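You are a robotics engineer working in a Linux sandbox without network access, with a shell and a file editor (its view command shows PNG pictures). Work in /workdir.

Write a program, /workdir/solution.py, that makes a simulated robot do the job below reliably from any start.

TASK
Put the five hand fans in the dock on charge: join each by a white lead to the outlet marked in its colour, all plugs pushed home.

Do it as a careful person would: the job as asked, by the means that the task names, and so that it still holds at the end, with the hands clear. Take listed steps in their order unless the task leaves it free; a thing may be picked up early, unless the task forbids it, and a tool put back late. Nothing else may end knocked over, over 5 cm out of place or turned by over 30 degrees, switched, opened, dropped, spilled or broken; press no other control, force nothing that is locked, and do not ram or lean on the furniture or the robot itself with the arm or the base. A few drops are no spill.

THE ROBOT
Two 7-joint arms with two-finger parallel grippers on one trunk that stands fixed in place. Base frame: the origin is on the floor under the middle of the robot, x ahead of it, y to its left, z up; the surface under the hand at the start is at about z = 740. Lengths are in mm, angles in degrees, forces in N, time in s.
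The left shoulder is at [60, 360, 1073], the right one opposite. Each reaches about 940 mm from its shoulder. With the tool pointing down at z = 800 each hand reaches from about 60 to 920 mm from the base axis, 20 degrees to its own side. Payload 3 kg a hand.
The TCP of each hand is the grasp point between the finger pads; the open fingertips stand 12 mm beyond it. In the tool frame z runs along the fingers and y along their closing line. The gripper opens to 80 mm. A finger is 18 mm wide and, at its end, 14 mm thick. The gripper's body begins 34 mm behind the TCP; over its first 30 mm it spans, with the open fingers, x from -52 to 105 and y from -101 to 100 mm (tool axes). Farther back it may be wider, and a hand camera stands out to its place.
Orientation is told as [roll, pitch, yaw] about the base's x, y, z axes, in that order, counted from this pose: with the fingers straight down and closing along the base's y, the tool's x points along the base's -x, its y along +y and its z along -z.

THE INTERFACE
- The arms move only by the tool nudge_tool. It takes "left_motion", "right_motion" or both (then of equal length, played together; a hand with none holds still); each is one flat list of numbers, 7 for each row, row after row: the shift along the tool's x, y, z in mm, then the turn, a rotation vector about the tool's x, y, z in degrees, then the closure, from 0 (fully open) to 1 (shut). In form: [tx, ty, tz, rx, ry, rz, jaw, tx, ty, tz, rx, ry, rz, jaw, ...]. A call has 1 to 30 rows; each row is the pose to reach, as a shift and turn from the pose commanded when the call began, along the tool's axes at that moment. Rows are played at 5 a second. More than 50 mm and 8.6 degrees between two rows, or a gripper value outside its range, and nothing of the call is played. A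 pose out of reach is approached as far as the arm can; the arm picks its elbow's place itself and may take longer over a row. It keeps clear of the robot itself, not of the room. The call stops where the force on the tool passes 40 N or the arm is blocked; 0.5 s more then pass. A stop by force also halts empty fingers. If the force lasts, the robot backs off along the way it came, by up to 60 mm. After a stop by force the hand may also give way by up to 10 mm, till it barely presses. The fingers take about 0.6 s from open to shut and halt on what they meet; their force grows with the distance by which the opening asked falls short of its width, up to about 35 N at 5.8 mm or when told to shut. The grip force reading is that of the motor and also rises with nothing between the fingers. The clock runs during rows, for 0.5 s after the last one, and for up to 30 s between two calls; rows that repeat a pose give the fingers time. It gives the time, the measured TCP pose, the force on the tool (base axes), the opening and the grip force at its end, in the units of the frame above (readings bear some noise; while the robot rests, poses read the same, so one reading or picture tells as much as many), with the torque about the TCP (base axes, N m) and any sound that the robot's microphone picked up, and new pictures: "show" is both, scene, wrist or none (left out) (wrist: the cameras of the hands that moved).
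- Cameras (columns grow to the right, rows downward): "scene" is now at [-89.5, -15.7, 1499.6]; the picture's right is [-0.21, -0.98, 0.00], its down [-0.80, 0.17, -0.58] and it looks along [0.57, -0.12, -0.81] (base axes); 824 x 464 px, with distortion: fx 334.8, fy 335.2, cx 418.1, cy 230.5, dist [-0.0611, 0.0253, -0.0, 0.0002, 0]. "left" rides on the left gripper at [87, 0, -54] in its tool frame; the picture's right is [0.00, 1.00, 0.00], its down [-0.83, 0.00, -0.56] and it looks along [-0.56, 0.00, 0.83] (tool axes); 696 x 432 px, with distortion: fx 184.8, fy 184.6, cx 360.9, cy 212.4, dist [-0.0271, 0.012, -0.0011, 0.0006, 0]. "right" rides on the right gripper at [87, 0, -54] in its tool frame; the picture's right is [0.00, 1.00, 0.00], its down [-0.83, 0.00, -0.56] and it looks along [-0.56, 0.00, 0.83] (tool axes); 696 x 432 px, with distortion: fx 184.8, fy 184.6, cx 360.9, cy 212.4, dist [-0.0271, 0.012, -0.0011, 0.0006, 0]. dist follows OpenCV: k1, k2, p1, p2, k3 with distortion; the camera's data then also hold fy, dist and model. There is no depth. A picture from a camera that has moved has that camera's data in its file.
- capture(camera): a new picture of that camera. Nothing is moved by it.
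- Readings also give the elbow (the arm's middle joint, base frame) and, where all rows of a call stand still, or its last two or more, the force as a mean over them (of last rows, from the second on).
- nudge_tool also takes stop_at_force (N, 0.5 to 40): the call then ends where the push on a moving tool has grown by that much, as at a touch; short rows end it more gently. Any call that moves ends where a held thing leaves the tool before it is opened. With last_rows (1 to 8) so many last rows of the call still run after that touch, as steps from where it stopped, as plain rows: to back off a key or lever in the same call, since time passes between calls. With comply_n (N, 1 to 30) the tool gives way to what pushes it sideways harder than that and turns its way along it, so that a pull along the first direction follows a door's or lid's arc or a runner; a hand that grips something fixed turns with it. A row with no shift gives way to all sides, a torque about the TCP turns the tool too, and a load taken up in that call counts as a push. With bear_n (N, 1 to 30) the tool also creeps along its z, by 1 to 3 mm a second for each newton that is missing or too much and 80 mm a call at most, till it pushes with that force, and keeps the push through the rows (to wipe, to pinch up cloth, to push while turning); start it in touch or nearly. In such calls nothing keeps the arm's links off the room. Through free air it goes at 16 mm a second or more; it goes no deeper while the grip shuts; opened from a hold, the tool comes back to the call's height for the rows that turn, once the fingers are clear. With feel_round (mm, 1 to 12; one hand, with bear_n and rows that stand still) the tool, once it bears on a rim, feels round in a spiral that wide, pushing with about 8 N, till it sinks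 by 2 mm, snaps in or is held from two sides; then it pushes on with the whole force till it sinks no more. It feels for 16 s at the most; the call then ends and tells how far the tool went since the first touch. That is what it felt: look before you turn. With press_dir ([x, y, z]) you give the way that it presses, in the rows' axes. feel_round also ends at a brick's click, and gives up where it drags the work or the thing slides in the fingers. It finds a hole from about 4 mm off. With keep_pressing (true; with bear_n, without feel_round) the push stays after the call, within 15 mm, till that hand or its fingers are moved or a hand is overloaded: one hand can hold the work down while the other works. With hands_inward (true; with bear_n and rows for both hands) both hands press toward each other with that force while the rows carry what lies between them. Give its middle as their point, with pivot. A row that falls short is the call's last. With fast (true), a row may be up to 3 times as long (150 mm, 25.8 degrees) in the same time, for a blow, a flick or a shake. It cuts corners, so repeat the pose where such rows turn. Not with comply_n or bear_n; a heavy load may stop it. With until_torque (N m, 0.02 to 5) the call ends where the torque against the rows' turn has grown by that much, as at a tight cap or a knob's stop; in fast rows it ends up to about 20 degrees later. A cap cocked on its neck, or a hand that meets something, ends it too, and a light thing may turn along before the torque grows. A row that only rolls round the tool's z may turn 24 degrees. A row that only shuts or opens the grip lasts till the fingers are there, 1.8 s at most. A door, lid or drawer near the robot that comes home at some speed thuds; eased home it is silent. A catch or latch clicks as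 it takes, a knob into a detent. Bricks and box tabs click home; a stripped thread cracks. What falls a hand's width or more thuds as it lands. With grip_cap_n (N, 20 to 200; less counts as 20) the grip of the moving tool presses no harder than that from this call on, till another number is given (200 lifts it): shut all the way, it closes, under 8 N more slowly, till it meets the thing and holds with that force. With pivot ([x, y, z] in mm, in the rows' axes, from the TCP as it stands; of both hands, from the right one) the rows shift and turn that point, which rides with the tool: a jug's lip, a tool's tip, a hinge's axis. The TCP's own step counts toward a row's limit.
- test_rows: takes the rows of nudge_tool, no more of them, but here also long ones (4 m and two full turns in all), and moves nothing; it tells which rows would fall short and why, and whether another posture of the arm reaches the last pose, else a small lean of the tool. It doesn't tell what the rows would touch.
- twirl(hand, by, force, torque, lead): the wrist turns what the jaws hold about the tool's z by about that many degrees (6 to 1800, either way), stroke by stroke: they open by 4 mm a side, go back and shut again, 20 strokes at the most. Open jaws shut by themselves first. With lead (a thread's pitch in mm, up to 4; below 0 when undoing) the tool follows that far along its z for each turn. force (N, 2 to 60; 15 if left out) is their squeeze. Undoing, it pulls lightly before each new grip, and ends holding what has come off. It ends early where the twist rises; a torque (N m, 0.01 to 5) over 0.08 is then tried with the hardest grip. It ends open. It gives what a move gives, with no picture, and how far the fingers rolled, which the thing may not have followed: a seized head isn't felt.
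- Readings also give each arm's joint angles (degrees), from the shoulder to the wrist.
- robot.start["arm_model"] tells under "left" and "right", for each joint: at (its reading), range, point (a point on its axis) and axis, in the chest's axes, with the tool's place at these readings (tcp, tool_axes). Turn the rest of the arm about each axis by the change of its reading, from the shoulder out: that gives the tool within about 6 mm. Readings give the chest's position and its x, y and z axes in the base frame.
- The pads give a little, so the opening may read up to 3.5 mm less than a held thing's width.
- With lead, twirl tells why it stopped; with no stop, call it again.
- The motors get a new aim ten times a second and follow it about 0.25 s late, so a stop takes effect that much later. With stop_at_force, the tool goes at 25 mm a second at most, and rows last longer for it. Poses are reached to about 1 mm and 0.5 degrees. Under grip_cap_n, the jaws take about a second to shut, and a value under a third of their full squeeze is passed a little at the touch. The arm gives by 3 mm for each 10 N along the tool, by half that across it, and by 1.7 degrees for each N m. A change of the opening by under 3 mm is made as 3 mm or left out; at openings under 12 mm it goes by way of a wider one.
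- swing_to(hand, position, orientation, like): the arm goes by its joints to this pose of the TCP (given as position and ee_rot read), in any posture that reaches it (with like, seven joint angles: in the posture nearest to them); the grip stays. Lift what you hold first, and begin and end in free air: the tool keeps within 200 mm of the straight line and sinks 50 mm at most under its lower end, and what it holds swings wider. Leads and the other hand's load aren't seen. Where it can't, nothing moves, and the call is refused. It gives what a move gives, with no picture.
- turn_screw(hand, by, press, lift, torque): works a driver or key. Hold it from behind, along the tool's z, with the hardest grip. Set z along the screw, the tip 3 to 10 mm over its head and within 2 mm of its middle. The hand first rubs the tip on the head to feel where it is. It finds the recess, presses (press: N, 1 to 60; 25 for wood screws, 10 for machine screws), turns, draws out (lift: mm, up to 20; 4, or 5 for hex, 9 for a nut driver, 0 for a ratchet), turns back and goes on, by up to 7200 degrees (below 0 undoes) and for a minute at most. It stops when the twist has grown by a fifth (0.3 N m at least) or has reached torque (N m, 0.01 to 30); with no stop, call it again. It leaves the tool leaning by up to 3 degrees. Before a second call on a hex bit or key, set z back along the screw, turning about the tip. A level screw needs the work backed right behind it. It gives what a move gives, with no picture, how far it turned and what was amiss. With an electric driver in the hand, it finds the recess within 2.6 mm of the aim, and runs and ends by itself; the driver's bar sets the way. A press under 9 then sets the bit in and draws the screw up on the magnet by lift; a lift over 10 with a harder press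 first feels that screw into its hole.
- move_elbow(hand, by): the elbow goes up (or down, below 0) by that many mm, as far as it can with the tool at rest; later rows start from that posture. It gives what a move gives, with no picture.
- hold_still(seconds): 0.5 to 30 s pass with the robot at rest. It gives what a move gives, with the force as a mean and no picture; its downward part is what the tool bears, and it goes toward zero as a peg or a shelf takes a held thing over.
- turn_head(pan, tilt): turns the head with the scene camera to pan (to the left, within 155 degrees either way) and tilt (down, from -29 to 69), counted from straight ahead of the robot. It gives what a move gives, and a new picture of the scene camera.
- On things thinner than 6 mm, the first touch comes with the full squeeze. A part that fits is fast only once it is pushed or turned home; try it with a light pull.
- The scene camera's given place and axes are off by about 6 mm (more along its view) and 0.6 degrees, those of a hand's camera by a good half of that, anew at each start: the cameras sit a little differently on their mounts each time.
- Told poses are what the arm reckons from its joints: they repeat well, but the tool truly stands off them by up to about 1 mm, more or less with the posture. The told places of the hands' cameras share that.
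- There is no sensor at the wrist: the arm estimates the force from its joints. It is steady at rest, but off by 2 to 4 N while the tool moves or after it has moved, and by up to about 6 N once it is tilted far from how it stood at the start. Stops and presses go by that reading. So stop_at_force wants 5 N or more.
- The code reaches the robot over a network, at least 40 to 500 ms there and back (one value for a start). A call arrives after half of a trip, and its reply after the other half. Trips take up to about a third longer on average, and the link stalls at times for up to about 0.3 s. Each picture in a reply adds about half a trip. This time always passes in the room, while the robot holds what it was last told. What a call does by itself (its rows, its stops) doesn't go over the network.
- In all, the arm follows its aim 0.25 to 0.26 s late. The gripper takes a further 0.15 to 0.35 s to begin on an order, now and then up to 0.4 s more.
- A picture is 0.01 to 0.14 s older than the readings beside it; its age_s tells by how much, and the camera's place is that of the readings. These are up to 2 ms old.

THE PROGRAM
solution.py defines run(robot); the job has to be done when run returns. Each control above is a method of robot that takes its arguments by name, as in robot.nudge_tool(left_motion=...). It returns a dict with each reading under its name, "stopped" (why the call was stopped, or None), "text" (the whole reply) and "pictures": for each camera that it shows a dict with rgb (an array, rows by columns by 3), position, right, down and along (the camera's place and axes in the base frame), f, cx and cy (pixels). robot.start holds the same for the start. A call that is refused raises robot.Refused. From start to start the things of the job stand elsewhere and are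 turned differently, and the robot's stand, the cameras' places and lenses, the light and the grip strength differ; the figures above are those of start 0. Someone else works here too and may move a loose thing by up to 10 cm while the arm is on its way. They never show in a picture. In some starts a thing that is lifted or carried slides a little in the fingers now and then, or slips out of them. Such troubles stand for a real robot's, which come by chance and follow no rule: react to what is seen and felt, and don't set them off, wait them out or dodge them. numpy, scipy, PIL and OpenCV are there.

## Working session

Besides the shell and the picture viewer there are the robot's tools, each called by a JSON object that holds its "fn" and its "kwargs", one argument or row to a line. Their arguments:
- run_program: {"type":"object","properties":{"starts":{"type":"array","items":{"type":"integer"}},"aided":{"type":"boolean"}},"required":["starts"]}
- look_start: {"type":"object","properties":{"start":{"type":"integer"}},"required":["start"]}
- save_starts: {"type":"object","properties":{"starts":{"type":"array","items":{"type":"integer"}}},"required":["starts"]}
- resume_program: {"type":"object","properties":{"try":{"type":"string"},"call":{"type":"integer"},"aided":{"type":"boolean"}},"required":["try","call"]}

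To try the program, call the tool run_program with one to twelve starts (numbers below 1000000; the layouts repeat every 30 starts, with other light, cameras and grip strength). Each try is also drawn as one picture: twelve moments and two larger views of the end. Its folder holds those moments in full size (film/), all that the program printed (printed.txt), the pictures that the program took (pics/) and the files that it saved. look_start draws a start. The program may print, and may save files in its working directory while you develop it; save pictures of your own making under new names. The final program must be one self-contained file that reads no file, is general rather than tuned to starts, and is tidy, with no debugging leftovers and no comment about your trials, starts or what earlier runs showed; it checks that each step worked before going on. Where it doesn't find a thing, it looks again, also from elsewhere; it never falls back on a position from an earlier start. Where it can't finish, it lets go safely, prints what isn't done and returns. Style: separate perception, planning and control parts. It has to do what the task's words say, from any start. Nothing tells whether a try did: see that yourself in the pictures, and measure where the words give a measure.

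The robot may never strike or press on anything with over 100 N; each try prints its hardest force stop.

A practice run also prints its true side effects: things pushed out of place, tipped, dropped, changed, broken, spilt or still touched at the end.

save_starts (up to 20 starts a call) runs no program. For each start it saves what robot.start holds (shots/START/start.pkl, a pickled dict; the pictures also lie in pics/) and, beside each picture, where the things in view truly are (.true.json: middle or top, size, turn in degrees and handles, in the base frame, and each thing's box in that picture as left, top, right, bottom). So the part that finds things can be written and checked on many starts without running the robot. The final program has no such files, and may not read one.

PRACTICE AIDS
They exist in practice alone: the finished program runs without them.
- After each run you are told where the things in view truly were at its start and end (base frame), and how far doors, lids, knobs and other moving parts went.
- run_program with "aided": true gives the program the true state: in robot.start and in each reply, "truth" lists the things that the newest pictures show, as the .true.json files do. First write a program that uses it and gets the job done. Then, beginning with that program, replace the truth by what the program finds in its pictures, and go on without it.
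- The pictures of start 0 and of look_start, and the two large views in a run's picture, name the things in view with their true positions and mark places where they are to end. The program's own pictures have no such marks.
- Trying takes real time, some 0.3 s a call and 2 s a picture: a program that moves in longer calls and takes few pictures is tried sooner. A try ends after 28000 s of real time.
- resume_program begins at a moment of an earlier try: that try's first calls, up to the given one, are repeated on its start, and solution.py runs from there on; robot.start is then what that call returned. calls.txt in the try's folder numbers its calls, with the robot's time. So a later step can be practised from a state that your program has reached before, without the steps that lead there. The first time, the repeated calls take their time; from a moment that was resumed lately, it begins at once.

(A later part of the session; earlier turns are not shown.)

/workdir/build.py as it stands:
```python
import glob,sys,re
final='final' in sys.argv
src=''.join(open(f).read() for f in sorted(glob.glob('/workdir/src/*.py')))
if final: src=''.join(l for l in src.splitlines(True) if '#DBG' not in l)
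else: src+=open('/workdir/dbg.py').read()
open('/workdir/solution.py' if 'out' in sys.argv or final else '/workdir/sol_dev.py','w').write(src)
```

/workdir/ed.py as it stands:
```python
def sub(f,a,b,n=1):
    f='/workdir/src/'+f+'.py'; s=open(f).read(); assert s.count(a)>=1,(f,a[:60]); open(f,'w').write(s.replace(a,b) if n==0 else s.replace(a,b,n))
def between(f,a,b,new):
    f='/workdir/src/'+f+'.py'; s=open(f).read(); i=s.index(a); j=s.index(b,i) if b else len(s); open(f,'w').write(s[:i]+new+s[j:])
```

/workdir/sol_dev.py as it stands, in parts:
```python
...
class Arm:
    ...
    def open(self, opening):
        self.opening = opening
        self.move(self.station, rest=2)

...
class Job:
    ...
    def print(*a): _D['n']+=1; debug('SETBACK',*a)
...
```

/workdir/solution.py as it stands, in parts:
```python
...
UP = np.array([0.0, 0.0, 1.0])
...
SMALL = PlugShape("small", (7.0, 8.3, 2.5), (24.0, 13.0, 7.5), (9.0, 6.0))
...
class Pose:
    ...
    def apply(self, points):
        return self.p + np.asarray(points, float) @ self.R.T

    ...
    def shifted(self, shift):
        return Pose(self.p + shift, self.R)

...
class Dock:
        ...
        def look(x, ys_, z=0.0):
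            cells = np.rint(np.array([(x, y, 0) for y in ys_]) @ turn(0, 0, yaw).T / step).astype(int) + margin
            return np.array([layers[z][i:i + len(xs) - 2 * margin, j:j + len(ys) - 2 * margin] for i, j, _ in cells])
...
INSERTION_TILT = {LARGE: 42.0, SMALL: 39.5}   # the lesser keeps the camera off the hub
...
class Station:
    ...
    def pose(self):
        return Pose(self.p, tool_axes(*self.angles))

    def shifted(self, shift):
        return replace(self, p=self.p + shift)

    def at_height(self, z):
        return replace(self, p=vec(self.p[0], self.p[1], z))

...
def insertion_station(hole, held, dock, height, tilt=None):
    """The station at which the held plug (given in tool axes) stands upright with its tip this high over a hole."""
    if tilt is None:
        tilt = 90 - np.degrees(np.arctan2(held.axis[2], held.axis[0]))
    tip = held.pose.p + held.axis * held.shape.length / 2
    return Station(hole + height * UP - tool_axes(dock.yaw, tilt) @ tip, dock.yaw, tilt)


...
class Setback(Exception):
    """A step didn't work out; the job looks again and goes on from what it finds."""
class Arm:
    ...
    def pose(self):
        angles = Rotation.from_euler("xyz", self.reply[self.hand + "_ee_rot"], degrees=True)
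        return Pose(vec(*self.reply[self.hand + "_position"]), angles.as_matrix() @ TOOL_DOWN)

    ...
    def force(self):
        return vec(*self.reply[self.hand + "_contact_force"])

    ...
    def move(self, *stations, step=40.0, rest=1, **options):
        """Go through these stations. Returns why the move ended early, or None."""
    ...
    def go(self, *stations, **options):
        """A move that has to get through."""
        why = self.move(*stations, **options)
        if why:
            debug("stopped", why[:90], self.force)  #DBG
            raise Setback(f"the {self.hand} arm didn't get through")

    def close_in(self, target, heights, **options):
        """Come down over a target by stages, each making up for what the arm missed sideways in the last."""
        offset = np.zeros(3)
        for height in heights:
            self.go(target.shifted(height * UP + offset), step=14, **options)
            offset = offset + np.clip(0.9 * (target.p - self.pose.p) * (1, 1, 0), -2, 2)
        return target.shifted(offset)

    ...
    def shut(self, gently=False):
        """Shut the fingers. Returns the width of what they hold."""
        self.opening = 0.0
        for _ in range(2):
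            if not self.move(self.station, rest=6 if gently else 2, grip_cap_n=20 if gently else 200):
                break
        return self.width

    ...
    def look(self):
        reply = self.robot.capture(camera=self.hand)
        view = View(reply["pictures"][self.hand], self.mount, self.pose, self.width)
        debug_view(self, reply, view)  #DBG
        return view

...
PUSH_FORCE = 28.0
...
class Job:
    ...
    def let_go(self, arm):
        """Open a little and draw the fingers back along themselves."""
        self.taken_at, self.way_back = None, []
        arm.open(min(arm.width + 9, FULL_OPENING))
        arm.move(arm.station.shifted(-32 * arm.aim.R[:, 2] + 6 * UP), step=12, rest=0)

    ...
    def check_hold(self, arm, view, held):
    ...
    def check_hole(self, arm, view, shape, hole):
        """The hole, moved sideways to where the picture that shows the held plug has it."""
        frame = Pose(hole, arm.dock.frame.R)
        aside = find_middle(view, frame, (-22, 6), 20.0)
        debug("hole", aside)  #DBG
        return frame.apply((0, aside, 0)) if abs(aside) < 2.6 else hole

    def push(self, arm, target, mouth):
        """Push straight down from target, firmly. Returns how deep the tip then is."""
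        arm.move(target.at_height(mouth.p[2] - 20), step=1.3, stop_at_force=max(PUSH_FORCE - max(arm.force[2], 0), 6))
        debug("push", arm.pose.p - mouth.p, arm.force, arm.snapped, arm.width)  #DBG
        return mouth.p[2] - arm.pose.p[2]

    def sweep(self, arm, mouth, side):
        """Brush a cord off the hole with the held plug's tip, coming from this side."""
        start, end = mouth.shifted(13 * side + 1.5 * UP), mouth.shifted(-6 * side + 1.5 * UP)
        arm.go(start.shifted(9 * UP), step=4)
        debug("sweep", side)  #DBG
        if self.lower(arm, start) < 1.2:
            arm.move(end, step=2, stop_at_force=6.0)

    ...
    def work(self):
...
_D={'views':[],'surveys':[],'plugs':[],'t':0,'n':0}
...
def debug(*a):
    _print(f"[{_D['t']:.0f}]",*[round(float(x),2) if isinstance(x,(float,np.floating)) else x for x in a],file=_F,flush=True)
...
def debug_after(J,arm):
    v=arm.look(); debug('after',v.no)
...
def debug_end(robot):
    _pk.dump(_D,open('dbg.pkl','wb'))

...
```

View /workdir/v/m.png

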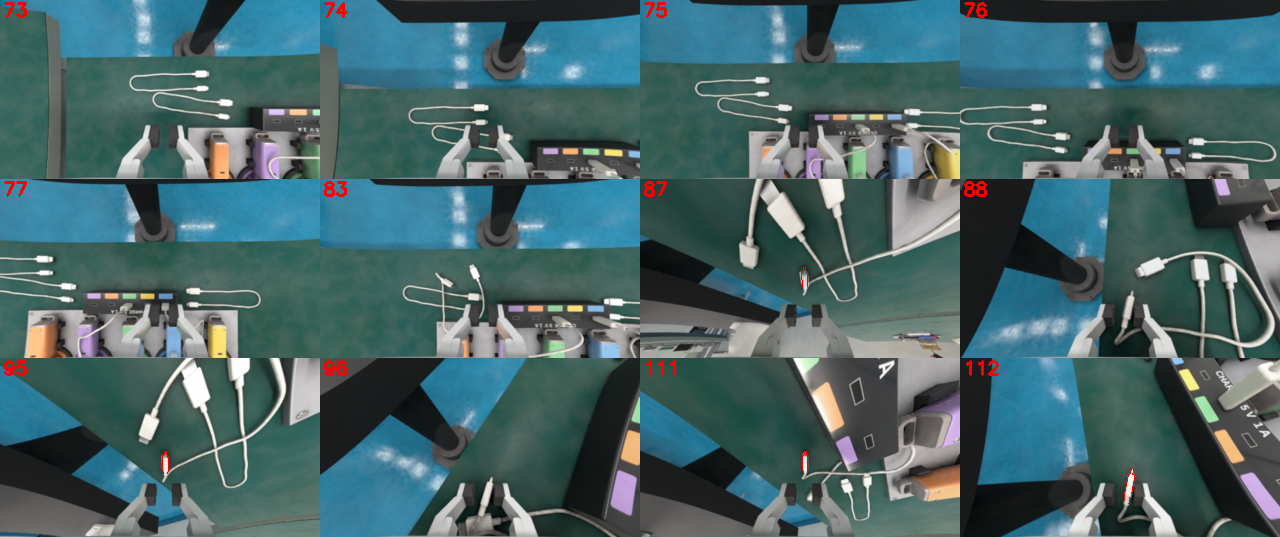

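```bash
cd /workdir; cat st2.py | head -30; python3 - <<'E'
import re,glob
for r in sorted(glob.glob('runs/04[01]*/log.txt')):
    cur=None; out=[]
    for l in open(r):
        l=re.sub(r' +',' ',l).replace('[ ','[')
        if ' held ' in l and 'change' not in l:
            cur=dict(h=l.strip(),p=[]); out.append(cur)
        elif cur is not None and ' push ' in l: cur['p'].append(re.sub(r'^\[\d+\] push ','',l.strip()))
        elif cur is not None and ' aim ' in l and 'a' not in cur: cur['a']=l.strip().split(') ')[1]
        elif cur is not None and 'held change' in l: cur['c']=l.strip().split('change ')[1]
    print(r[5:-8],len(out),[len(o['p']) for o in out])
    for o in out:
        if len(o['p'])>2:
            m=re.search(r'\[(\d+)\] held \d+ (\w).* (s0\.\d+ .*)',o['h']); print('   ',m[1],m[2],m[3],'aim',o.get('a'),'|',' '.join(p.split('] [')[0].split()[-1].strip(']') if p.split('] [')[0].split()[-1]!=']' else p.split('] [')[0].split()[-2] for p in o['p']), o['p'][-1].split()[-2])
E
```

```text
19: measure in hand; insert (direct, then feel_round, wiggle), 'snap' = ok, push on to ~20 N; watch 'pop'. Middle lead first (hand body hits hub plugs). lib1.py = two-arm motion helper (Two, ori)
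import re,glob,sys
for r in sorted(sum([glob.glob(f'runs/{a}_start*') for a in sys.argv[1:]],[])):
    L=open(r+'/log.txt').read().splitlines()
    for i,l in enumerate(L):
        m=re.match(r'\[(\d+)\] held \d+ (.).*?e\[(.*)\] tilt(\d+)',l)
        if not m: continue
        o=[]
        for x in L[i+1:]:
            p=re.search(r' push \[(.*?)\]',x); a=re.search(r' aim (\(.*?\))',x)
            if a: o.append(a[1].replace(' ',''))
            if ' sweep' in x: o.append('sweep')
            if p: v=[float(t) for t in p[1].split()]; o.append(f"{v[0]:.0f}/{-v[2]:.1f}"+('*' if 'True' in x else ''))
            if ' after ' in x or 'SETBACK' in x: break
        if len(o)>2 or int(m[4])>5 and o: print(r[5:],m[1],m[2],'e',re.sub(' +',' ',m[3]),'t',m[4],' '.join(o[:18]))
040_start13 10 [1, 1, 1, 1, 1, 1, 1, 1, 1, 1]
040_start8 10 [1, 1, 1, 3, 1, 1, 1, 1, 1, 1]
    467 l s0.31 e[2. -0.9 1.6] tilt8 aim [-0.1 0. 2.5] | -5.2 -6.5 -8.1 True
041_start10 10 [1, 1, 1, 1, 1, 1, 1, 1, 1, 1]
041_start11 11 [1, 1, 1, 1, 1, 1, 17, 1, 1, 2, 1]
    822 s s0.42 e[0.1 -0.5 -0.3] tilt1 aim [-0.1 -0.4 2.7] | -0.3 -0.6 -0.5 -0.6 -0.9 -1. -3.1 -4.6 -7.7 -6.1 -10.1 -8.9 -9.2 -7.4 -10.2 -10.4 -12.1 False
041_start14 10 [1, 1, 1, 1, 5, 1, 1, 1, 1, 1]
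    433 s s0.59 e[-0.7 0.4 0.3] tilt2 aim [-0.1 -0.1 2.8] | -0.1 -3.7 -3.6 -2.8 -6.7 True
041_start16 9 [9, 1, 1, 1, 4, 4, 1, 5, 1]
    218 s s0.60 e[0.6 -0.1 0.2] tilt1 aim [0.1 0.6 1.9] | 0.1 -3.4 -3.2 -3.3 -3.6 -3.2 -4.2 -4.9 -9.3 True
    664 s s0.53 e[-0.2 -0.1 0.5] tilt2 aim [0.8 0.6 3.1] | -0.5 -2.7 -5.3 -11.1 False
    1254 s s0.62 e[1.1 0.8 6.1] tilt24 aim [-0.3 -1. 2.2] | -1. -4. -4.3 -7.4 True
    1746 s s0.45 e[-0.1 -0.4 -0.2] tilt0 aim [-0. 0.4 3.1] | -0.4 -3.7 -3.8 -3.4 -7.1 True
041_start17 13 [4, 1, 1, 7, 1, 3, 1, 12, 1, 42, 1, 15, 12]
    155 s s0.64 e[-0.7 -0.5 0. ] tilt7 aim [-0.8 0. 2.8] | -0.7 -3.2 -7.8 -15.6 False
    907 s s0.45 e[-0. -0.2 1.1] tilt5 aim [0.4 0.1 1.9] | 0.3 -1. -0.9 -3. -4.3 -3.8 -6.1 True
    1788 s s0.55 e[1. -0.1 0.6] tilt3 aim [-0.2 -0.1 3. ] | -0.2 -0.1 -6.5 True
    2378 s s0.77 e[-0.1 -0.4 6.8] tilt1 aim [0.1 0.1 2.4] | -1.9 -2.8 -3.1 -4.4 -3.3 -7.7 -6.7 -8. -5.3 -5.9 -6.9 -11.3 False
    2674 l s0.38 e[0.4 -0.2 0.4] tilt1 aim [0.6 0.4 2.9] | 1.6 0.7 1.1 0.2 -1.9 -5. -6.1 -5.1 -5.8 -6.3 -6.1 -6.6 -6.3 -6.3 -6.8 -6.8 -6.2 -6.9 -6.2 -7. -6.8 -6.9 -6.7 -6.7 -6.6 -5.8 -7.1 -7.5 -6.5 -7.2 -7.4 -9.5 -9.7 -12. -12.4 -12.6 -11.7 -10.4 -10.7 -12. -9.7 -13. False
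    3141 s s0.55 e[-0.2 -0.4 0.1] tilt3 aim [-0.1 0.2 6.9] | 4.5 4.1 3.6 0.3 0.6 1.5 1.6 1.1 1.4 1.1 1.5 0.9 2.4 0.7 1. False
    3341 s s0.70 e[0.4 -0.2 2. ] tilt3 aim [-0.6 -0.2 2.8] | 0.1 -0.8 -0.1 -0.3 0.6 0.1 0.3 0.8 -0.3 0.1 -0.4 0.1 False
041_start19 13 [1, 1, 0, 4, 2, 1, 1, 1, 1, 1, 1, 6, 1]
    607 s s0.64 e[-0.1 -0.8 -0. ] tilt1 aim [-0. 0.4 2.5] | -1.1 -3. -7. -14.3 False
    1334 l s0.44 e[0.8 -0. 1.4] tilt7 aim [-0.1 0.3 1.4] | -0.8 -3.8 -9.4 -11.9 -11.5 -15.4 False
```

```bash
cd /workdir && cat > x3.py <<'E'
# experiment: map light pushes round the first small plug's hole
import subprocess
subprocess.run(['python3','build.py','out'])
s=open('solution.py').read()
s+='''

class Done(Exception): pass
def plug_in(self, arm, held, hole):
    shape, dock = held.shape, arm.dock
    view = arm.look()
    held, hole = self.check_hold(arm, view, held), self.check_hole(arm, view, shape, hole)
    def mouth(x, y, tilt):
        return insertion_station(hole + dock.frame.R @ (x, y, 0), held, dock, 0, INSERTION_TILT[shape] + tilt)
    arm.close_in(mouth(0, 0, 0), (22, 9))
    for tilt,xs in ((0,(2.4,1.6,0.8,0,-0.8,-1.6,-2.4)),(-8,(1.6,0,-1.6,-3)),(6,(1.6,0,-1.6))):
        for x in xs:
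            m=mouth(x,0,tilt)
            target = arm.close_in(m, (4, 2.5)); a=arm.pose.p-m.p; f0=arm.force
            arm.move(target.at_height(m.p[2] - 10), step=1.0, stop_at_force=6)
            debug("X",tilt,x,'aim',a,'end',arm.pose.p-m.p,'F',arm.force-f0,arm.snapped,arm.width)
            if arm.snapped: raise Done
            arm.go(arm.station.at_height(m.p[2]+4), step=3, rest=0)
    m=mouth(2.5,1,0)
    target = arm.close_in(m, (4, 2.5,1))
    down=[float(v) for v in arm.aim.R.T@(-UP)]
    arm.move(target, rest=1, bear_n=24, feel_round=4, press_dir=down)
    debug("X feel",arm.pose.p-mouth(0,0,0).p,arm.force,arm.snapped,arm.width,arm.reply['text'][-400:] if 0 else '')
    v=arm.look(); debug("X",[(x['name'],x['centre'],x['tilt']) for x in v.truth if x['name']=='small plug' and x['centre'][2]>770 or 'green' in x['name']])
    raise Done
Job.plug_in=plug_in
def run(robot):
    job=Job(robot)
    try: job.work()
    except Done: pass
    debug_end(robot)
'''
open('solution.py','w').write(s)
E
python3 x3.py
```

```text
(no output)
```

{"fn": "run_program", "kwargs": {
  "starts": [16,17],
  "aided": true
}}

```text
start 16: the program ran to its end; ended at 264 s after 151 calls; force stops 0; side effects: charging lead3 b is still touched; picture: runs/042_start16/film.png
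truly, at the start (base frame, mm): white lead middle [564.0, 319.0, 742.0]; large plug middle [541.0, 210.0, 744.0], turned 178.0 degrees; small plug middle [579.0, 209.0, 744.0], turned 178.0 degrees; white lead middle [488.0, 363.0, 742.0]; large plug middle [435.0, 266.0, 744.0], turned 161.0 degrees; small plug middle [471.0, 253.0, 744.0], turned 161.0 degrees; white lead middle [457.0, -67.0, 742.0]; large plug middle [430.0, 40.0, 744.0], turned 4.0 degrees; small plug middle [468.0, 43.0, 744.0], turned 4.0 degrees; white lead middle [530.0, -262.0, 742.0]; large plug middle [528.0, -151.0, 744.0], turned -9.0 degrees; small plug middle [565.0, -156.0, 744.0], turned -9.0 degrees; white lead middle [473.0, -325.0, 742.0]; large plug middle [452.0, -216.0, 744.0], turned 1.0 degrees; small plug middle [490.0, -215.0, 744.0], turned 1.0 degrees; yellow hand fan middle [697.0, 260.0, 769.0], turned -90.0 degrees
truly, at the end (base frame, mm): white lead middle [564.0, 319.0, 742.0]; large plug middle [541.0, 210.0, 744.0], turned 178.0 degrees; small plug middle [579.0, 209.0, 744.0], turned 178.0 degrees; white lead middle [488.0, 363.0, 742.0]; large plug middle [435.0, 266.0, 744.0], turned 161.0 degrees; small plug middle [471.0, 253.0, 744.0], turned 161.0 degrees; white lead middle [638.0, -26.0, 789.0]; large plug middle [469.0, -44.0, 753.0], turned 164.0 degrees; small plug middle [686.0, 39.0, 796.0], turned 89.0 degrees; large plug middle [528.0, -151.0, 744.0], turned -9.0 degrees; small plug middle [565.0, -156.0, 744.0], turned -9.0 degrees; green hand fan middle [699.0, 39.0, 772.0], turned -90.0 degrees; purple hand fan middle [697.0, -70.0, 769.0], turned -90.0 degrees; blue hand fan middle [697.0, 150.0, 769.0], turned -90.0 degrees; orange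 hand fan middle [697.0, -180.0, 769.0], turned -90.0 degrees; yellow hand fan middle [697.0, 260.0, 769.0], turned -90.0 degrees

start 17: the program ran to its end; ended at 249 s after 151 calls; force stops 0; side effects: charging lead3 b is still touched; picture: runs/042_start17/film.png
truly, at the start (base frame, mm): white lead middle [374.0, 352.0, 743.0]; large plug middle [375.0, 243.0, 744.0], turned -175.0 degrees; small plug middle [413.0, 247.0, 744.0], turned -168.0 degrees; white lead middle [320.0, 382.0, 743.0]; large plug middle [285.0, 277.0, 744.0], turned 171.0 degrees; small plug middle [322.0, 271.0, 744.0], turned 172.0 degrees; white lead middle [311.0, -64.0, 742.0]; large plug middle [301.0, 47.0, 744.0], turned -4.0 degrees; small plug middle [339.0, 44.0, 744.0], turned -4.0 degrees; white lead middle [413.0, -299.0, 742.0]; large plug middle [390.0, -190.0, 744.0], turned 2.0 degrees; small plug middle [428.0, -189.0, 744.0], turned 2.0 degrees; white lead middle [335.0, -277.0, 742.0]; large plug middle [320.0, -167.0, 744.0], turned -2.0 degrees; small plug middle [358.0, -168.0, 744.0], turned -2.0 degrees; yellow hand fan middle [547.0, 260.0, 769.0], turned -90.0 degrees
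truly, at the end (base frame, mm): white lead middle [374.0, 352.0, 743.0]; large plug middle [375.0, 243.0, 744.0], turned -175.0 degrees; small plug middle [413.0, 247.0, 744.0], turned -168.0 degrees; white lead middle [320.0, 382.0, 743.0]; large plug middle [285.0, 277.0, 744.0], turned 171.0 degrees; small plug middle [322.0, 271.0, 744.0], turned 172.0 degrees; white lead middle [493.0, -16.0, 779.0]; large plug middle [321.0, -18.0, 750.0], turned 84.0 degrees; small plug middle [545.0, 41.0, 797.0], turned 91.0 degrees; green hand fan middle [547.0, 41.0, 769.0], turned -90.0 degrees; blue hand fan middle [547.0, 150.0, 769.0], turned -90.0 degrees; purple hand fan middle [547.0, -70.0, 769.0], turned -90.0 degrees; yellow hand fan middle [547.0, 260.0, 769.0], turned -90.0 degrees; orange hand fan middle [547.0, -180.0, 769.0], turned -90.0 degrees
```

```bash
cd /workdir; for s in 16 17; do echo == $s; grep -E " X |held|feel|felt" runs/042_start$s/log.txt | sed -E 's/ +/ /g' | cut -c1-200; done
```

```text
== 16
[165] held 25 s[687. 40. 871.] h61 r61 p-90 s0.48 e[0.2 0.3 0.3] tilt1
[165] held change [-0.7 -0.1 -0. ] [ 0. -0.1 -0. ] 12.3
[172] X 0 2.4 aim [-0.6 0. 2.3] end [0.3 0.7 0.4] F [-0.1 0. 0.8] False 12.3
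[178] X 0 1.6 aim [-1.1 0. 2.3] end [-0.5 0.4 -0.4] F [-1. 0.5 1.1] False 12.0
[183] X 0 0.8 aim [0.3 0.6 2.5] end [ 0.2 0.7 -0.3] F [ 0.1 -0.3 1.6] False 12.0
[188] X 0 0 aim [-0.3 -0.1 2.2] end [-0. 0.3 -0.5] F [0.6 0.8 0.9] False 12.0
[194] X 0 -0.8 aim [-0.3 -0.3 2. ] end [-0.2 0.2 -0.5] F [ 0.2 -0.2 1.2] False 12.0
[199] X 0 -1.6 aim [-0. -0.4 2.4] end [ 0.2 -0.5 -0.4] F [1.6 0.5 0.9] False 12.0
[205] X 0 -2.4 aim [-0.1 0.2 2.1] end [ 0.4 -0.1 -0.6] F [1.4 1. 1.8] False 12.3
[210] X -8 1.6 aim [0.4 1. 3. ] end [0. 1.2 0.4] F [0.5 0.6 0.9] False 12.3
[216] X -8 0 aim [-0.4 -0.3 2.7] end [-0.1 0.2 -0.7] F [ 0.7 -1. 0.8] False 12.0
[221] X -8 -1.6 aim [0.1 0.4 2.3] end [0.2 0.7 0.4] F [-0.1 0.2 1.4] False 12.3
[227] X -8 -3 aim [-0.2 0.4 2.6] end [ 0.5 -0.3 0.1] F [2. 0.4 0.6] False 12.3
[232] X 6 1.6 aim [-0.4 -0.3 1.7] end [ 0.3 -1. 1. ] F [-3.9 -5.4 15.7] False 12.0
[236] X 6 0 aim [0. 0. 3.1] end [-0.1 0.4 4.5] F [ -5.4 1.7 -18.6] False 12.0
[241] X 6 -1.6 aim [ 1.5 -0.5 4.8] end [-1.1 -0.7 1.5] F [ -5.2 1.2 -15.9] False 12.3
[263] ! the right tool went since the first touch: [-7.4, -1.5, -6.2] | heard: snap | stopped in row 2 (right hand): it sank and bears again, or is held from 
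[263] X feel [-5. -0.2 -6.4] [-1.4 -1.5 -1.1] True 12.6 
[263] X [('small plug', [686.0, 40.0, 796.0], 10), ('green hand fan', [698.0, 40.0, 772.0], 2)]
== 17
[156] held 25 s[536. 39. 867.] h64 r65 p-89 s0.68 e[-0. -0.4 0.4] tilt9
[156] held change [ 2.5 0.1 -0. ] [-0. 0.1 -0.5] 12.2
[164] X 0 2.4 aim [-0.2 -0.3 2.2] end [-0.2 -0.3 -0.1] F [ 0.6 -0.1 1.1] False 12.2
[169] X 0 1.6 aim [-0.4 -0.5 2.7] end [-0.6 -0.3 0.3] F [ 0.2 -0.1 0.6] False 12.2
[174] X 0 0.8 aim [ 0.3 -0.2 2.2] end [ 0.3 -0.5 0.1] F [ 0.4 -0.6 1. ] False 12.2
[179] X 0 0 aim [ 0.1 -0.6 2.9] end [ 0.1 -0.3 0.3] F [-0.3 -0.6 0.8] False 12.2
[184] X 0 -0.8 aim [0. 0.6 2.8] end [-0.2 0.7 2.3] F [0. 0.2 0.3] False 11.9
[189] X 0 -1.6 aim [-0.2 0.5 2.2] end [-0.2 0.4 1.9] F [-0.3 -0.1 0.4] False 11.9
[193] X 0 -2.4 aim [0.1 0.2 2.7] end [-0.1 0.3 2.2] F [0.2 0. 0.4] False 11.9
[198] X -8 1.6 aim [-0.1 -0.1 2.3] end [-0. -0.1 1.4] F [0.1 0.8 0. ] False 11.9
[203] X -8 0 aim [-0. -0.1 2.3] end [-0.1 0.2 1.3] F [-0.4 -0.6 0.8] False 11.9
[208] X -8 -1.6 aim [-0.7 -0.1 2.5] end [-0.5 0.2 1. ] F [0.1 0.2 1.1] False 11.9
[213] X -8 -3 aim [ 0.2 -0.6 2.8] end [ 0.3 -0.2 1.3] F [-0.7 -0.5 0.3] False 11.9
[218] X 6 1.6 aim [0.3 0.1 2.7] end [0.3 0.1 2.7] F [ 0.1 -0.4 0. ] False 11.9
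[222] X 6 0 aim [-0.2 0.3 2.7] end [-0.2 -0.2 2.7] F [0. 0.1 1. ] False 11.9
[227] X 6 -1.6 aim [ 0.3 -0.1 2.6] end [ 0.1 -0.2 2.6] F [-0.6 0. 0. ] False 11.9
[248] X feel [10.3 1.4 -2.4] [-7.4 -3.1 6.1] False 12.2 
[248] X [('small plug', [545.0, 41.0, 797.0], 24), ('green hand fan', [547.0, 41.0, 769.0], 0)]
```

```bash
cd /workdir && python3 - <<'E'
s=open('x3.py').read()
i=s.index('    for tilt,xs in'); j=s.index('    raise Done\nJob')
s=s[:i]+'''    for x,y in ((0,0),(-1.2,0),(1.2,0),(0,1.2),(0,-1.2),(-2.4,0),(2.4,0),(-1.2,-1.2),(-1.2,1.2),(0,0)):
        m=mouth(x,y,0); m0=mouth(0,0,0)
        target = arm.close_in(m, (4, 2.5)); f0=arm.force; seq=[]
        for z in np.arange(0.5,-9,-1.2):
            arm.move(target.at_height(m.p[2]+z),step=2,rest=1)
            d=arm.pose.p-m0.p; F=arm.force-f0
            seq.append(f"{d[2]:.1f}/{F[2]:.0f}")
            if F[2]>17 or d[2]<-3 or arm.snapped: break
        debug("X",x,y,' '.join(seq),'end',d,F,arm.snapped,arm.width)
        if arm.snapped: raise Done
        arm.go(arm.station.at_height(m.p[2]+4), step=3, rest=0)
    v=arm.look(); self.check_hold(arm,v,held); debug("X",[(x['name'],x['centre'],x['tilt']) for x in v.truth if x['name']=='small plug' and x['centre'][2]>770 or 'green' in x['name']])
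'''+s[j:]
open('x3.py','w').write(s)
E
python3 x3.py
```

```text
(no output)
```

{"fn": "run_program", "kwargs": {
  "starts": [16,13],
  "aided": true
}}

```text
start 16: the program ran to its end; ended at 351 s after 230 calls; force stops 0; side effects: charging lead3 b is still touched; picture: runs/043_start16/film.png
truly, at the start (base frame, mm): white lead middle [564.0, 319.0, 742.0]; large plug middle [541.0, 210.0, 744.0], turned 178.0 degrees; small plug middle [579.0, 209.0, 744.0], turned 178.0 degrees; white lead middle [488.0, 363.0, 742.0]; large plug middle [435.0, 266.0, 744.0], turned 161.0 degrees; small plug middle [471.0, 253.0, 744.0], turned 161.0 degrees; white lead middle [457.0, -67.0, 742.0]; large plug middle [430.0, 40.0, 744.0], turned 4.0 degrees; small plug middle [468.0, 43.0, 744.0], turned 4.0 degrees; white lead middle [530.0, -262.0, 742.0]; large plug middle [528.0, -151.0, 744.0], turned -9.0 degrees; small plug middle [565.0, -156.0, 744.0], turned -9.0 degrees; white lead middle [473.0, -325.0, 742.0]; large plug middle [452.0, -216.0, 744.0], turned 1.0 degrees; small plug middle [490.0, -215.0, 744.0], turned 1.0 degrees; yellow hand fan middle [697.0, 260.0, 769.0], turned -90.0 degrees
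truly, at the end (base frame, mm): white lead middle [564.0, 319.0, 742.0]; large plug middle [541.0, 210.0, 744.0], turned 178.0 degrees; small plug middle [579.0, 209.0, 744.0], turned 178.0 degrees; white lead middle [488.0, 363.0, 742.0]; large plug middle [435.0, 266.0, 744.0], turned 161.0 degrees; small plug middle [471.0, 253.0, 744.0], turned 161.0 degrees; white lead middle [645.0, -5.0, 783.0]; large plug middle [485.0, 23.0, 751.0], turned 82.0 degrees; small plug middle [687.0, 41.0, 804.0], turned 91.0 degrees; large plug middle [528.0, -151.0, 744.0], turned -9.0 degrees; small plug middle [565.0, -156.0, 744.0], turned -9.0 degrees; white lead middle [473.0, -325.0, 742.0]; green hand fan middle [694.0, 42.0, 772.0], turned -87.0 degrees; blue hand fan middle [697.0, 150.0, 769.0], turned -90.0 degrees; purple hand fan middle [697.0, -70.0, 769.0], turned -90.0 degrees; yellow hand fan middle [697.0, 260.0, 769.0], turned -90.0 degrees

start 13: the program ran to its end; ended at 411 s after 230 calls; force stops 0; side effects: charging lead3 b is still touched; picture: runs/043_start13/film.png
truly, at the start (base frame, mm): white lead middle [532.0, 232.0, 742.0]; large plug middle [488.0, 133.0, 744.0], turned 160.0 degrees; small plug middle [523.0, 120.0, 744.0], turned 160.0 degrees; white lead middle [435.0, 177.0, 742.0]; large plug middle [390.0, 76.0, 744.0], turned 166.0 degrees; small plug middle [427.0, 67.0, 744.0], turned 166.0 degrees; white lead middle [459.0, -133.0, 742.0]; large plug middle [416.0, -33.0, 744.0], turned 20.0 degrees; small plug middle [452.0, -20.0, 744.0], turned 20.0 degrees; white lead middle [472.0, -380.0, 743.0]; large plug middle [480.0, -267.0, 744.0], turned -14.0 degrees; small plug middle [515.0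, -280.0, 744.0], turned -12.0 degrees; white lead middle [454.0, -441.0, 743.0]; large plug middle [393.0, -348.0, 744.0], turned 24.0 degrees; small plug middle [427.0, -333.0, 744.0], turned 23.0 degrees; orange hand fan middle [647.0, -330.0, 769.0], turned -90.0 degrees
truly, at the end (base frame, mm): white lead middle [532.0, 232.0, 742.0]; large plug middle [488.0, 133.0, 744.0], turned 160.0 degrees; small plug middle [523.0, 120.0, 744.0], turned 160.0 degrees; white lead middle [435.0, 177.0, 742.0]; large plug middle [390.0, 76.0, 744.0], turned 166.0 degrees; small plug middle [427.0, 67.0, 744.0], turned 166.0 degrees; white lead middle [589.0, -126.0, 794.0]; large plug middle [422.0, -132.0, 749.0], turned -107.0 degrees; small plug middle [638.0, -109.0, 805.0], turned 91.0 degrees; white lead middle [472.0, -380.0, 743.0]; large plug middle [480.0, -267.0, 744.0], turned -14.0 degrees; small plug middle [515.0, -280.0, 744.0], turned -12.0 degrees; white lead middle [454.0, -441.0, 743.0]; large plug middle [393.0, -348.0, 744.0], turned 24.0 degrees; small plug middle [427.0, -333.0, 744.0], turned 23.0 degrees; green hand fan middle [642.0, -112.0, 772.0], turned -92.0 degrees
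```

```bash
cd /workdir; for s in 16 13; do echo == $s; grep -E " X |held|hole|dock" runs/043_start$s/log.txt | sed -E 's/ +/ /g' | cut -c1-200; done
```

```text
== 16
[26] dock left [ 1.9 0.3 -10.9 -0.3 0.1 -0. ] [570. 41. 774.8] 0.23 [np.int64(1), np.int64(0), np.int64(2), np.int64(4), np.int64(3)]
[61] dock right [ 3.4 -0.5 5. 0.1 -0.5 -0. ] [570.5 40.3 774. ] 0.06 [np.int64(1), np.int64(0), np.int64(2), np.int64(4), np.int64(3)]
[220] held 32 s[688. 40. 871.] h-137 r43 p-90 s0.46 e[-0.2 0.4 -0.2] tilt1
[220] held change [-0.9 -0.1 -0. ] [ 0. -0.1 0.3] 12.0
[220] hole 0.5
[235] X 0 0 0.7/1 0.3/2 -0.6/3 -1.0/5 -1.1/6 -1.3/9 -1.5/11 -2.3/12 end [-0.1 -0.2 -2.3] [-3.1 -2.7 11.5] False 12.0
[248] X -1.2 0 1.2/2 1.2/4 1.2/6 1.2/8 1.1/10 0.7/12 -0.1/13 -0.6/15 end [-1.4 -0.7 -0.6] [-3.1 -2.6 14.7] False 12.0
[260] X 1.2 0 1.4/1 1.4/3 1.3/5 1.4/7 1.2/11 -0.1/11 -0.2/13 -0.2/15 end [ 2.5 0.2 -0.2] [ 1.9 -3. 14.6] False 12.0
[273] X 0 1.2 0.8/2 0.8/4 0.7/7 0.7/9 0.6/11 0.6/13 0.5/14 0.5/16 end [-0.2 0.4 0.5] [-3.6 -3.5 16.3] False 12.0
[286] X 0 -1.2 1.7/3 1.6/4 1.3/6 1.3/8 1.1/9 0.4/10 0.4/13 0.3/15 end [-0.2 -0.8 0.3] [-1.3 -3.5 14.7] False 12.0
[298] X -2.4 0 1.7/3 1.5/3 1.2/6 1.2/7 1.2/11 0.5/11 0.5/13 0.5/14 end [-2.4 -0.3 0.5] [-3.2 -1.9 14.5] False 12.0
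[311] X 2.4 0 2.6/3 2.6/5 2.6/8 2.5/10 2.5/12 2.5/14 2.4/15 2.4/18 end [2.8 0.6 2.4] [-1.8 -4.7 18.4] False 12.0
[324] X -1.2 -1.2 1.8/2 1.6/3 1.5/6 1.3/9 1.3/11 1.2/13 1.1/14 0.0/14 end [-1.5 -0.2 0. ] [-2.6 -0.9 14.4] False 12.0
[336] X -1.2 1.2 2.8/3 2.8/5 2.6/7 1.4/7 1.1/10 1.0/10 1.0/14 0.9/16 end [-1.6 1.4 0.9] [-4.4 -5.4 16.2] False 12.0
[349] X 0 0 2.0/2 1.5/3 1.2/4 0.9/6 0.7/8 0.7/10 0.6/12 0.5/14 end [0.1 0.2 0.5] [-3.7 -3.6 13.7] False 12.0
[351] held 33 s[688. 41. 803.] h-177 r3 p-87 s0.39 e[-1.3 -0.2 1.2] tilt11
[351] held change [ 1.5 -0.1 -0. ] [ 0. 0. -0.2] 12.0
[351] X [('small plug', [687.0, 41.0, 804.0], 11), ('green hand fan', [694.0, 42.0, 772.0], 6)]
== 13
[32] dock left [ 3.5 -3.9 -2.4 0.2 -0.1 0.4] [ 519.4 -110.1 774.3] -0.01 [np.int64(1), np.int64(0), np.int64(2), np.int64(4), np.int64(3)]
[74] dock right [ 1.8 1.8 4.3 -0. -0.2 0.1] [ 520.7 -110.5 774. ] 0.05 [np.int64(1), np.int64(0), np.int64(2), np.int64(4), np.int64(3)]
[248] held 32 s[ 638. -110. 871.] h-101 r79 p-89 s0.68 e[-0.1 0.1 0.5] tilt2
[248] held change [ 0.5 -0.1 -0. ] [-0. 0.2 0.8] 11.8
[248] hole 0.5
[266] X 0 0 0.8/1 0.2/2 0.0/4 -0.8/5 -1.0/8 -1.6/10 -1.9/12 -2.6/13 end [-0.1 0.4 -2.6] [-1.7 -2.4 13.1] False 11.8
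[282] X -1.2 0 0.9/0 -0.8/-0 -1.8/1 -1.8/4 -1.8/7 -1.9/9 -2.4/11 -2.5/13 end [-1.1 0.2 -2.5] [-0.4 -2. 12.6] False 11.8
[298] X 1.2 0 1.3/0 0.0/1 -0.1/3 -1.0/4 -1.4/6 -1.7/9 -2.3/10 -2.4/11 end [ 0.4 -0.1 -2.4] [-1.5 -1.7 11.2] False 11.8
[314] X 0 1.2 0.9/-0 0.4/1 -0.3/4 -0.4/6 -0.4/8 -0.5/10 -0.8/14 -1.1/17 end [-0. 1.2 -1.1] [-1.6 -2.7 16.9] False 11.8
[329] X 0 -1.2 0.9/-1 0.4/1 -0.5/3 -0.9/4 -1.4/6 -1.8/9 -2.8/10 -3.0/12 end [ 0.3 -0.3 -3. ] [-1.3 -1.5 11.6] False 11.8
[346] X -2.4 0 0.9/2 0.9/4 0.9/7 0.8/9 0.5/11 0.4/13 0.2/15 0.0/20 end [-2.8 0.9 0. ] [-3.4 -1.2 19.9] False 11.8
[362] X 2.4 0 1.7/1 0.1/1 -0.2/2 -0.4/4 -0.5/6 -0.6/8 -1.0/10 -3.2/9 end [ 3. -0.4 -3.2] [-1.6 -0.3 8.9] False 11.8
[378] X -1.2 -1.2 2.2/2 1.9/3 1.5/6 1.1/8 0.4/9 0.4/11 0.3/13 0.1/17 end [-1.3 -0.6 0.1] [ 0.1 -1.6 17.1] False 11.8
[394] X -1.2 1.2 1.7/2 1.5/5 1.2/6 0.9/7 0.7/11 0.3/12 0.3/14 0.2/16 end [-1.3 1.7 0.2] [ 0.7 -0.9 15.7] False 11.8
[408] X 0 0 2.9/4 2.9/7 2.9/9 2.8/12 2.8/14 2.8/16 2.4/20 end [0.3 1.3 2.4] [ 1.2 -0.2 20.2] False 11.8
[410] held 33 s[ 639. -110. 805.] h-159 r21 p-87 s0.56 e[-0.2 -0.7 0.6] tilt7
[410] held change [ 0.3 0.3 -0. ] [-0. 0. 0.2] 11.8
[410] X [('small plug', [638.0, -109.0, 805.0], 7), ('green hand fan', [642.0, -112.0, 772.0], 6)]
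```

```bash
cd /workdir
grep -h -B1 -E "push .* 2[0-9]\.[0-9]\]" runs/04[01]*/log.txt | cut -c1-260 | head -8
cat > e6.py <<'E'
from ed import *
between('h_job','# A plug that misses its hole is tried','\n\nclass Job:','''# Where, as (x, y) in the dock's frame, a plug is tried that misses its hole. Its tip strays most along x.
SEARCH_PATTERN = [(0, 0), (-1.8, 0), (1.8, 0), (0, 1.3), (0, -1.3), (-3.5, 0), (3.5, 0), (-1.8, -1.3), (1.8, 1.3),
                  (-1.8, 1.3), (1.8, -1.3), (-5.2, 0), (5.2, 0)]
ENTERED = 2.0               # from this depth on a plug sticks in its hole, and pulling it out would lift a fan
''')
between('h_job','    def push(self, arm, target, mouth):','    def sweep(','''    def push(self, arm, target, mouth):
        """Push straight down from target, firmly. Returns how far the hand then is below mouth."""
        arm.move(target.at_height(mouth.p[2] - 20), step=1.3, stop_at_force=max(PUSH_FORCE - max(arm.force[2], 0), 6))
        debug("push", arm.pose.p - mouth.p, arm.force, arm.snapped, arm.width)  #DBG
        depth = mouth.p[2] - arm.pose.p[2]
        if arm.force[2] > 10:
            arm.move(arm.station.shifted(0.25 * arm.force[2] * UP), step=2)
        return depth

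    def work_home(self, arm, held, hole):
        """Drive home a plug that sticks part way: let it right itself in its hole, take it anew and push again."""
        shape = held.shape
        for forward, depth in ((4, 3), (7, 4), (1, 4), (4, 5)):
            mouth = insertion_station(hole + forward * arm.dock.frame.R[:, 0], held, arm.dock, 0, INSERTION_TILT[shape])
            arm.open(shape.body[1] + 5)
            arm.go(mouth.shifted(-depth * UP), step=2, rest=2)
            v = arm.look(); debug("loose", v.no, [(x['centre'], x['tilt']) for x in v.truth if 'plug' in x['name'] and np.linalg.norm(x['centre'] - hole) < 30])  #DBG
            if abs(arm.shut() - shape.body[1] + 0.7) > 1.5:
                break
            self.push(arm, arm.station, mouth)
            if arm.snapped:
                break

''')
between('h_job','    def plug_in(self, arm, held, hole):','    # ---- one fan','''    def plug_in(self, arm, held, hole):
        shape, dock = held.shape, arm.dock
        view = arm.look()
        held, hole = self.check_hold(arm, view, held), self.check_hole(arm, view, shape, hole)
        forced = -10 if shape is SMALL else (-10, 9)[len(self.seated) % 4 > 1]  #DBG

        def mouth(x, y):
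            return insertion_station(hole + dock.frame.R @ (x, y, 0), held, dock, 0, INSERTION_TILT[shape] + forced)
        forward, left = dock.frame.R[:, 0], dock.frame.R[:, 1]
        misses, sides = list(SEARCH_PATTERN), [left, -left, -forward]
        arm.close_in(mouth(0, 0), (22, 9))
        arm.snapped = False
        while misses:
            target = arm.close_in(mouth(*misses[0]), (4, 2.5))
            debug("aim", misses[0], arm.pose.p - mouth(0, 0).p)  #DBG
            depth = self.push(arm, target, mouth(*misses[0]))
            if not arm.snapped and depth > ENTERED:
                seen = self.check_hold(arm, arm.look(), held)
                debug("seen depth", hole[2] - arm.pose.apply(seen.pose.p + seen.axis * shape.length / 2)[2])  #DBG
                self.work_home(arm, held, hole)
                break
            if arm.snapped:
                if depth < shape.tip[0] - 1.5:
                    self.push(arm, arm.station, mouth(*misses[0]))
                break
            arm.go(arm.station.shifted((max(depth, 0) + 4) * UP), step=3, rest=0)
            if depth < -2 and sides:
                self.sweep(arm, mouth(0, 0), sides.pop(0))
            else:
                misses.pop(0)
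        if not arm.snapped:
            debug_after(self, arm)  #DBG
            raise Setback(f"the {shape.name} plug didn't go into its hole")
        self.let_go(arm)
        arm.move(arm.station.shifted(-60 * arm.aim.R[:, 2] + 10 * UP), step=20, rest=0)
        debug_after(self, arm)  #DBG

''')
E
python3 e6.py && python3 build.py out && cat >> solution.py <<'E'

_connect=Job.connect
def connect(self,fan):
    if len(self.seated)>=6 or _D['n']>2: raise Setback('enough')
    _connect(self,fan)
Job.connect=connect
E
```

```text
[346]    ! heard: snap
[346] push [  1.    0.3 -10.9] [-0.1 -3.9 24.4] True 16.3
--
[913]    ! heard: snap
[913] push [ 0.5  1.1 -7.1] [-7.  -8.4 23.7] True 12.1
--
[1129]    ! heard: snap
[1129] push [ -0.5  -0.7 -10.9] [-5.5  7.9 25.6] True 16.3
```

{"fn": "run_program", "kwargs": {
  "starts": [14,16],
  "aided": true
}}

```text
start 14: the program ran to its end; ended at 1033 s after 598 calls; force stops 0; side effects: charging green fan tipped; picture: runs/044_start14/film.png
truly, at the start (base frame, mm): white lead middle [501.0, 303.0, 742.0]; large plug middle [490.0, 192.0, 744.0], turned -175.0 degrees; small plug middle [528.0, 195.0, 744.0], turned -175.0 degrees; white lead middle [433.0, 287.0, 742.0]; large plug middle [387.0, 186.0, 744.0], turned 165.0 degrees; small plug middle [424.0, 176.0, 744.0], turned 165.0 degrees; white lead middle [413.0, -44.0, 742.0]; large plug middle [384.0, 63.0, 744.0], turned 5.0 degrees; small plug middle [422.0, 67.0, 744.0], turned 5.0 degrees; white lead middle [513.0, -295.0, 742.0]; large plug middle [481.0, -191.0, 744.0], turned 13.0 degrees; small plug middle [518.0, -182.0, 744.0], turned 13.0 degrees; white lead middle [440.0, -382.0, 742.0]; large plug middle [389.0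, -283.0, 744.0], turned 17.0 degrees; small plug middle [426.0, -271.0, 744.0], turned 17.0 degrees; yellow hand fan middle [647.0, 210.0, 769.0], turned -90.0 degrees
truly, at the end (base frame, mm): white lead middle [501.0, 303.0, 742.0]; large plug middle [490.0, 192.0, 744.0], turned -175.0 degrees; small plug middle [528.0, 195.0, 744.0], turned -175.0 degrees; white lead middle [433.0, 287.0, 742.0]; large plug middle [387.0, 186.0, 744.0], turned 165.0 degrees; small plug middle [424.0, 176.0, 744.0], turned 165.0 degrees; white lead middle [408.0, 67.0, 731.0]; large plug middle [332.0, 84.0, 588.0], turned -30.0 degrees; small plug middle [570.0, 18.0, 781.0], turned 27.0 degrees; white lead middle [513.0, -295.0, 742.0]; large plug middle [481.0, -191.0, 744.0], turned 13.0 degrees; small plug middle [518.0, -182.0, 744.0], turned 13.0 degrees; white lead middle [440.0, -382.0, 742.0]; large plug middle [389.0, -283.0, 744.0], turned 17.0 degrees; small plug middle [426.0, -271.0, 744.0], turned 17.0 degrees
seated 1 setbacks 22

start 16: the program ran to its end; ended at 976 s after 525 calls; force stops 0; side effects: none; picture: runs/044_start16/film.png
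truly, at the start (base frame, mm): white lead middle [564.0, 319.0, 742.0]; large plug middle [541.0, 210.0, 744.0], turned 178.0 degrees; small plug middle [579.0, 209.0, 744.0], turned 178.0 degrees; white lead middle [488.0, 363.0, 742.0]; large plug middle [435.0, 266.0, 744.0], turned 161.0 degrees; small plug middle [471.0, 253.0, 744.0], turned 161.0 degrees; white lead middle [457.0, -67.0, 742.0]; large plug middle [430.0, 40.0, 744.0], turned 4.0 degrees; small plug middle [468.0, 43.0, 744.0], turned 4.0 degrees; white lead middle [530.0, -262.0, 742.0]; large plug middle [528.0, -151.0, 744.0], turned -9.0 degrees; small plug middle [565.0, -156.0, 744.0], turned -9.0 degrees; white lead middle [473.0, -325.0, 742.0]; large plug middle [452.0, -216.0, 744.0], turned 1.0 degrees; small plug middle [490.0, -215.0, 744.0], turned 1.0 degrees; yellow hand fan middle [697.0, 260.0, 769.0], turned -90.0 degrees
truly, at the end (base frame, mm): white lead middle [564.0, 319.0, 742.0]; large plug middle [541.0, 210.0, 744.0], turned 178.0 degrees; small plug middle [579.0, 209.0, 744.0], turned 178.0 degrees; white lead middle [488.0, 363.0, 742.0]; large plug middle [435.0, 266.0, 744.0], turned 161.0 degrees; small plug middle [471.0, 253.0, 744.0], turned 161.0 degrees; white lead middle [509.0, -8.0, 765.0]; large plug middle [446.0, -4.0, 744.0], turned 14.0 degrees; small plug middle [429.0, 98.0, 747.0], turned 83.0 degrees; white lead middle [528.0, -263.0, 742.0]; large plug middle [527.0, -151.0, 744.0], turned -9.0 degrees; small plug middle [554.0, -158.0, 744.0], turned -3.0 degrees; white lead middle [473.0, -325.0, 742.0]; large plug middle [452.0, -216.0, 744.0], turned 1.0 degrees; small plug middle [490.0, -215.0, 744.0], turned 1.0 degrees
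seated 0 setbacks 17
```

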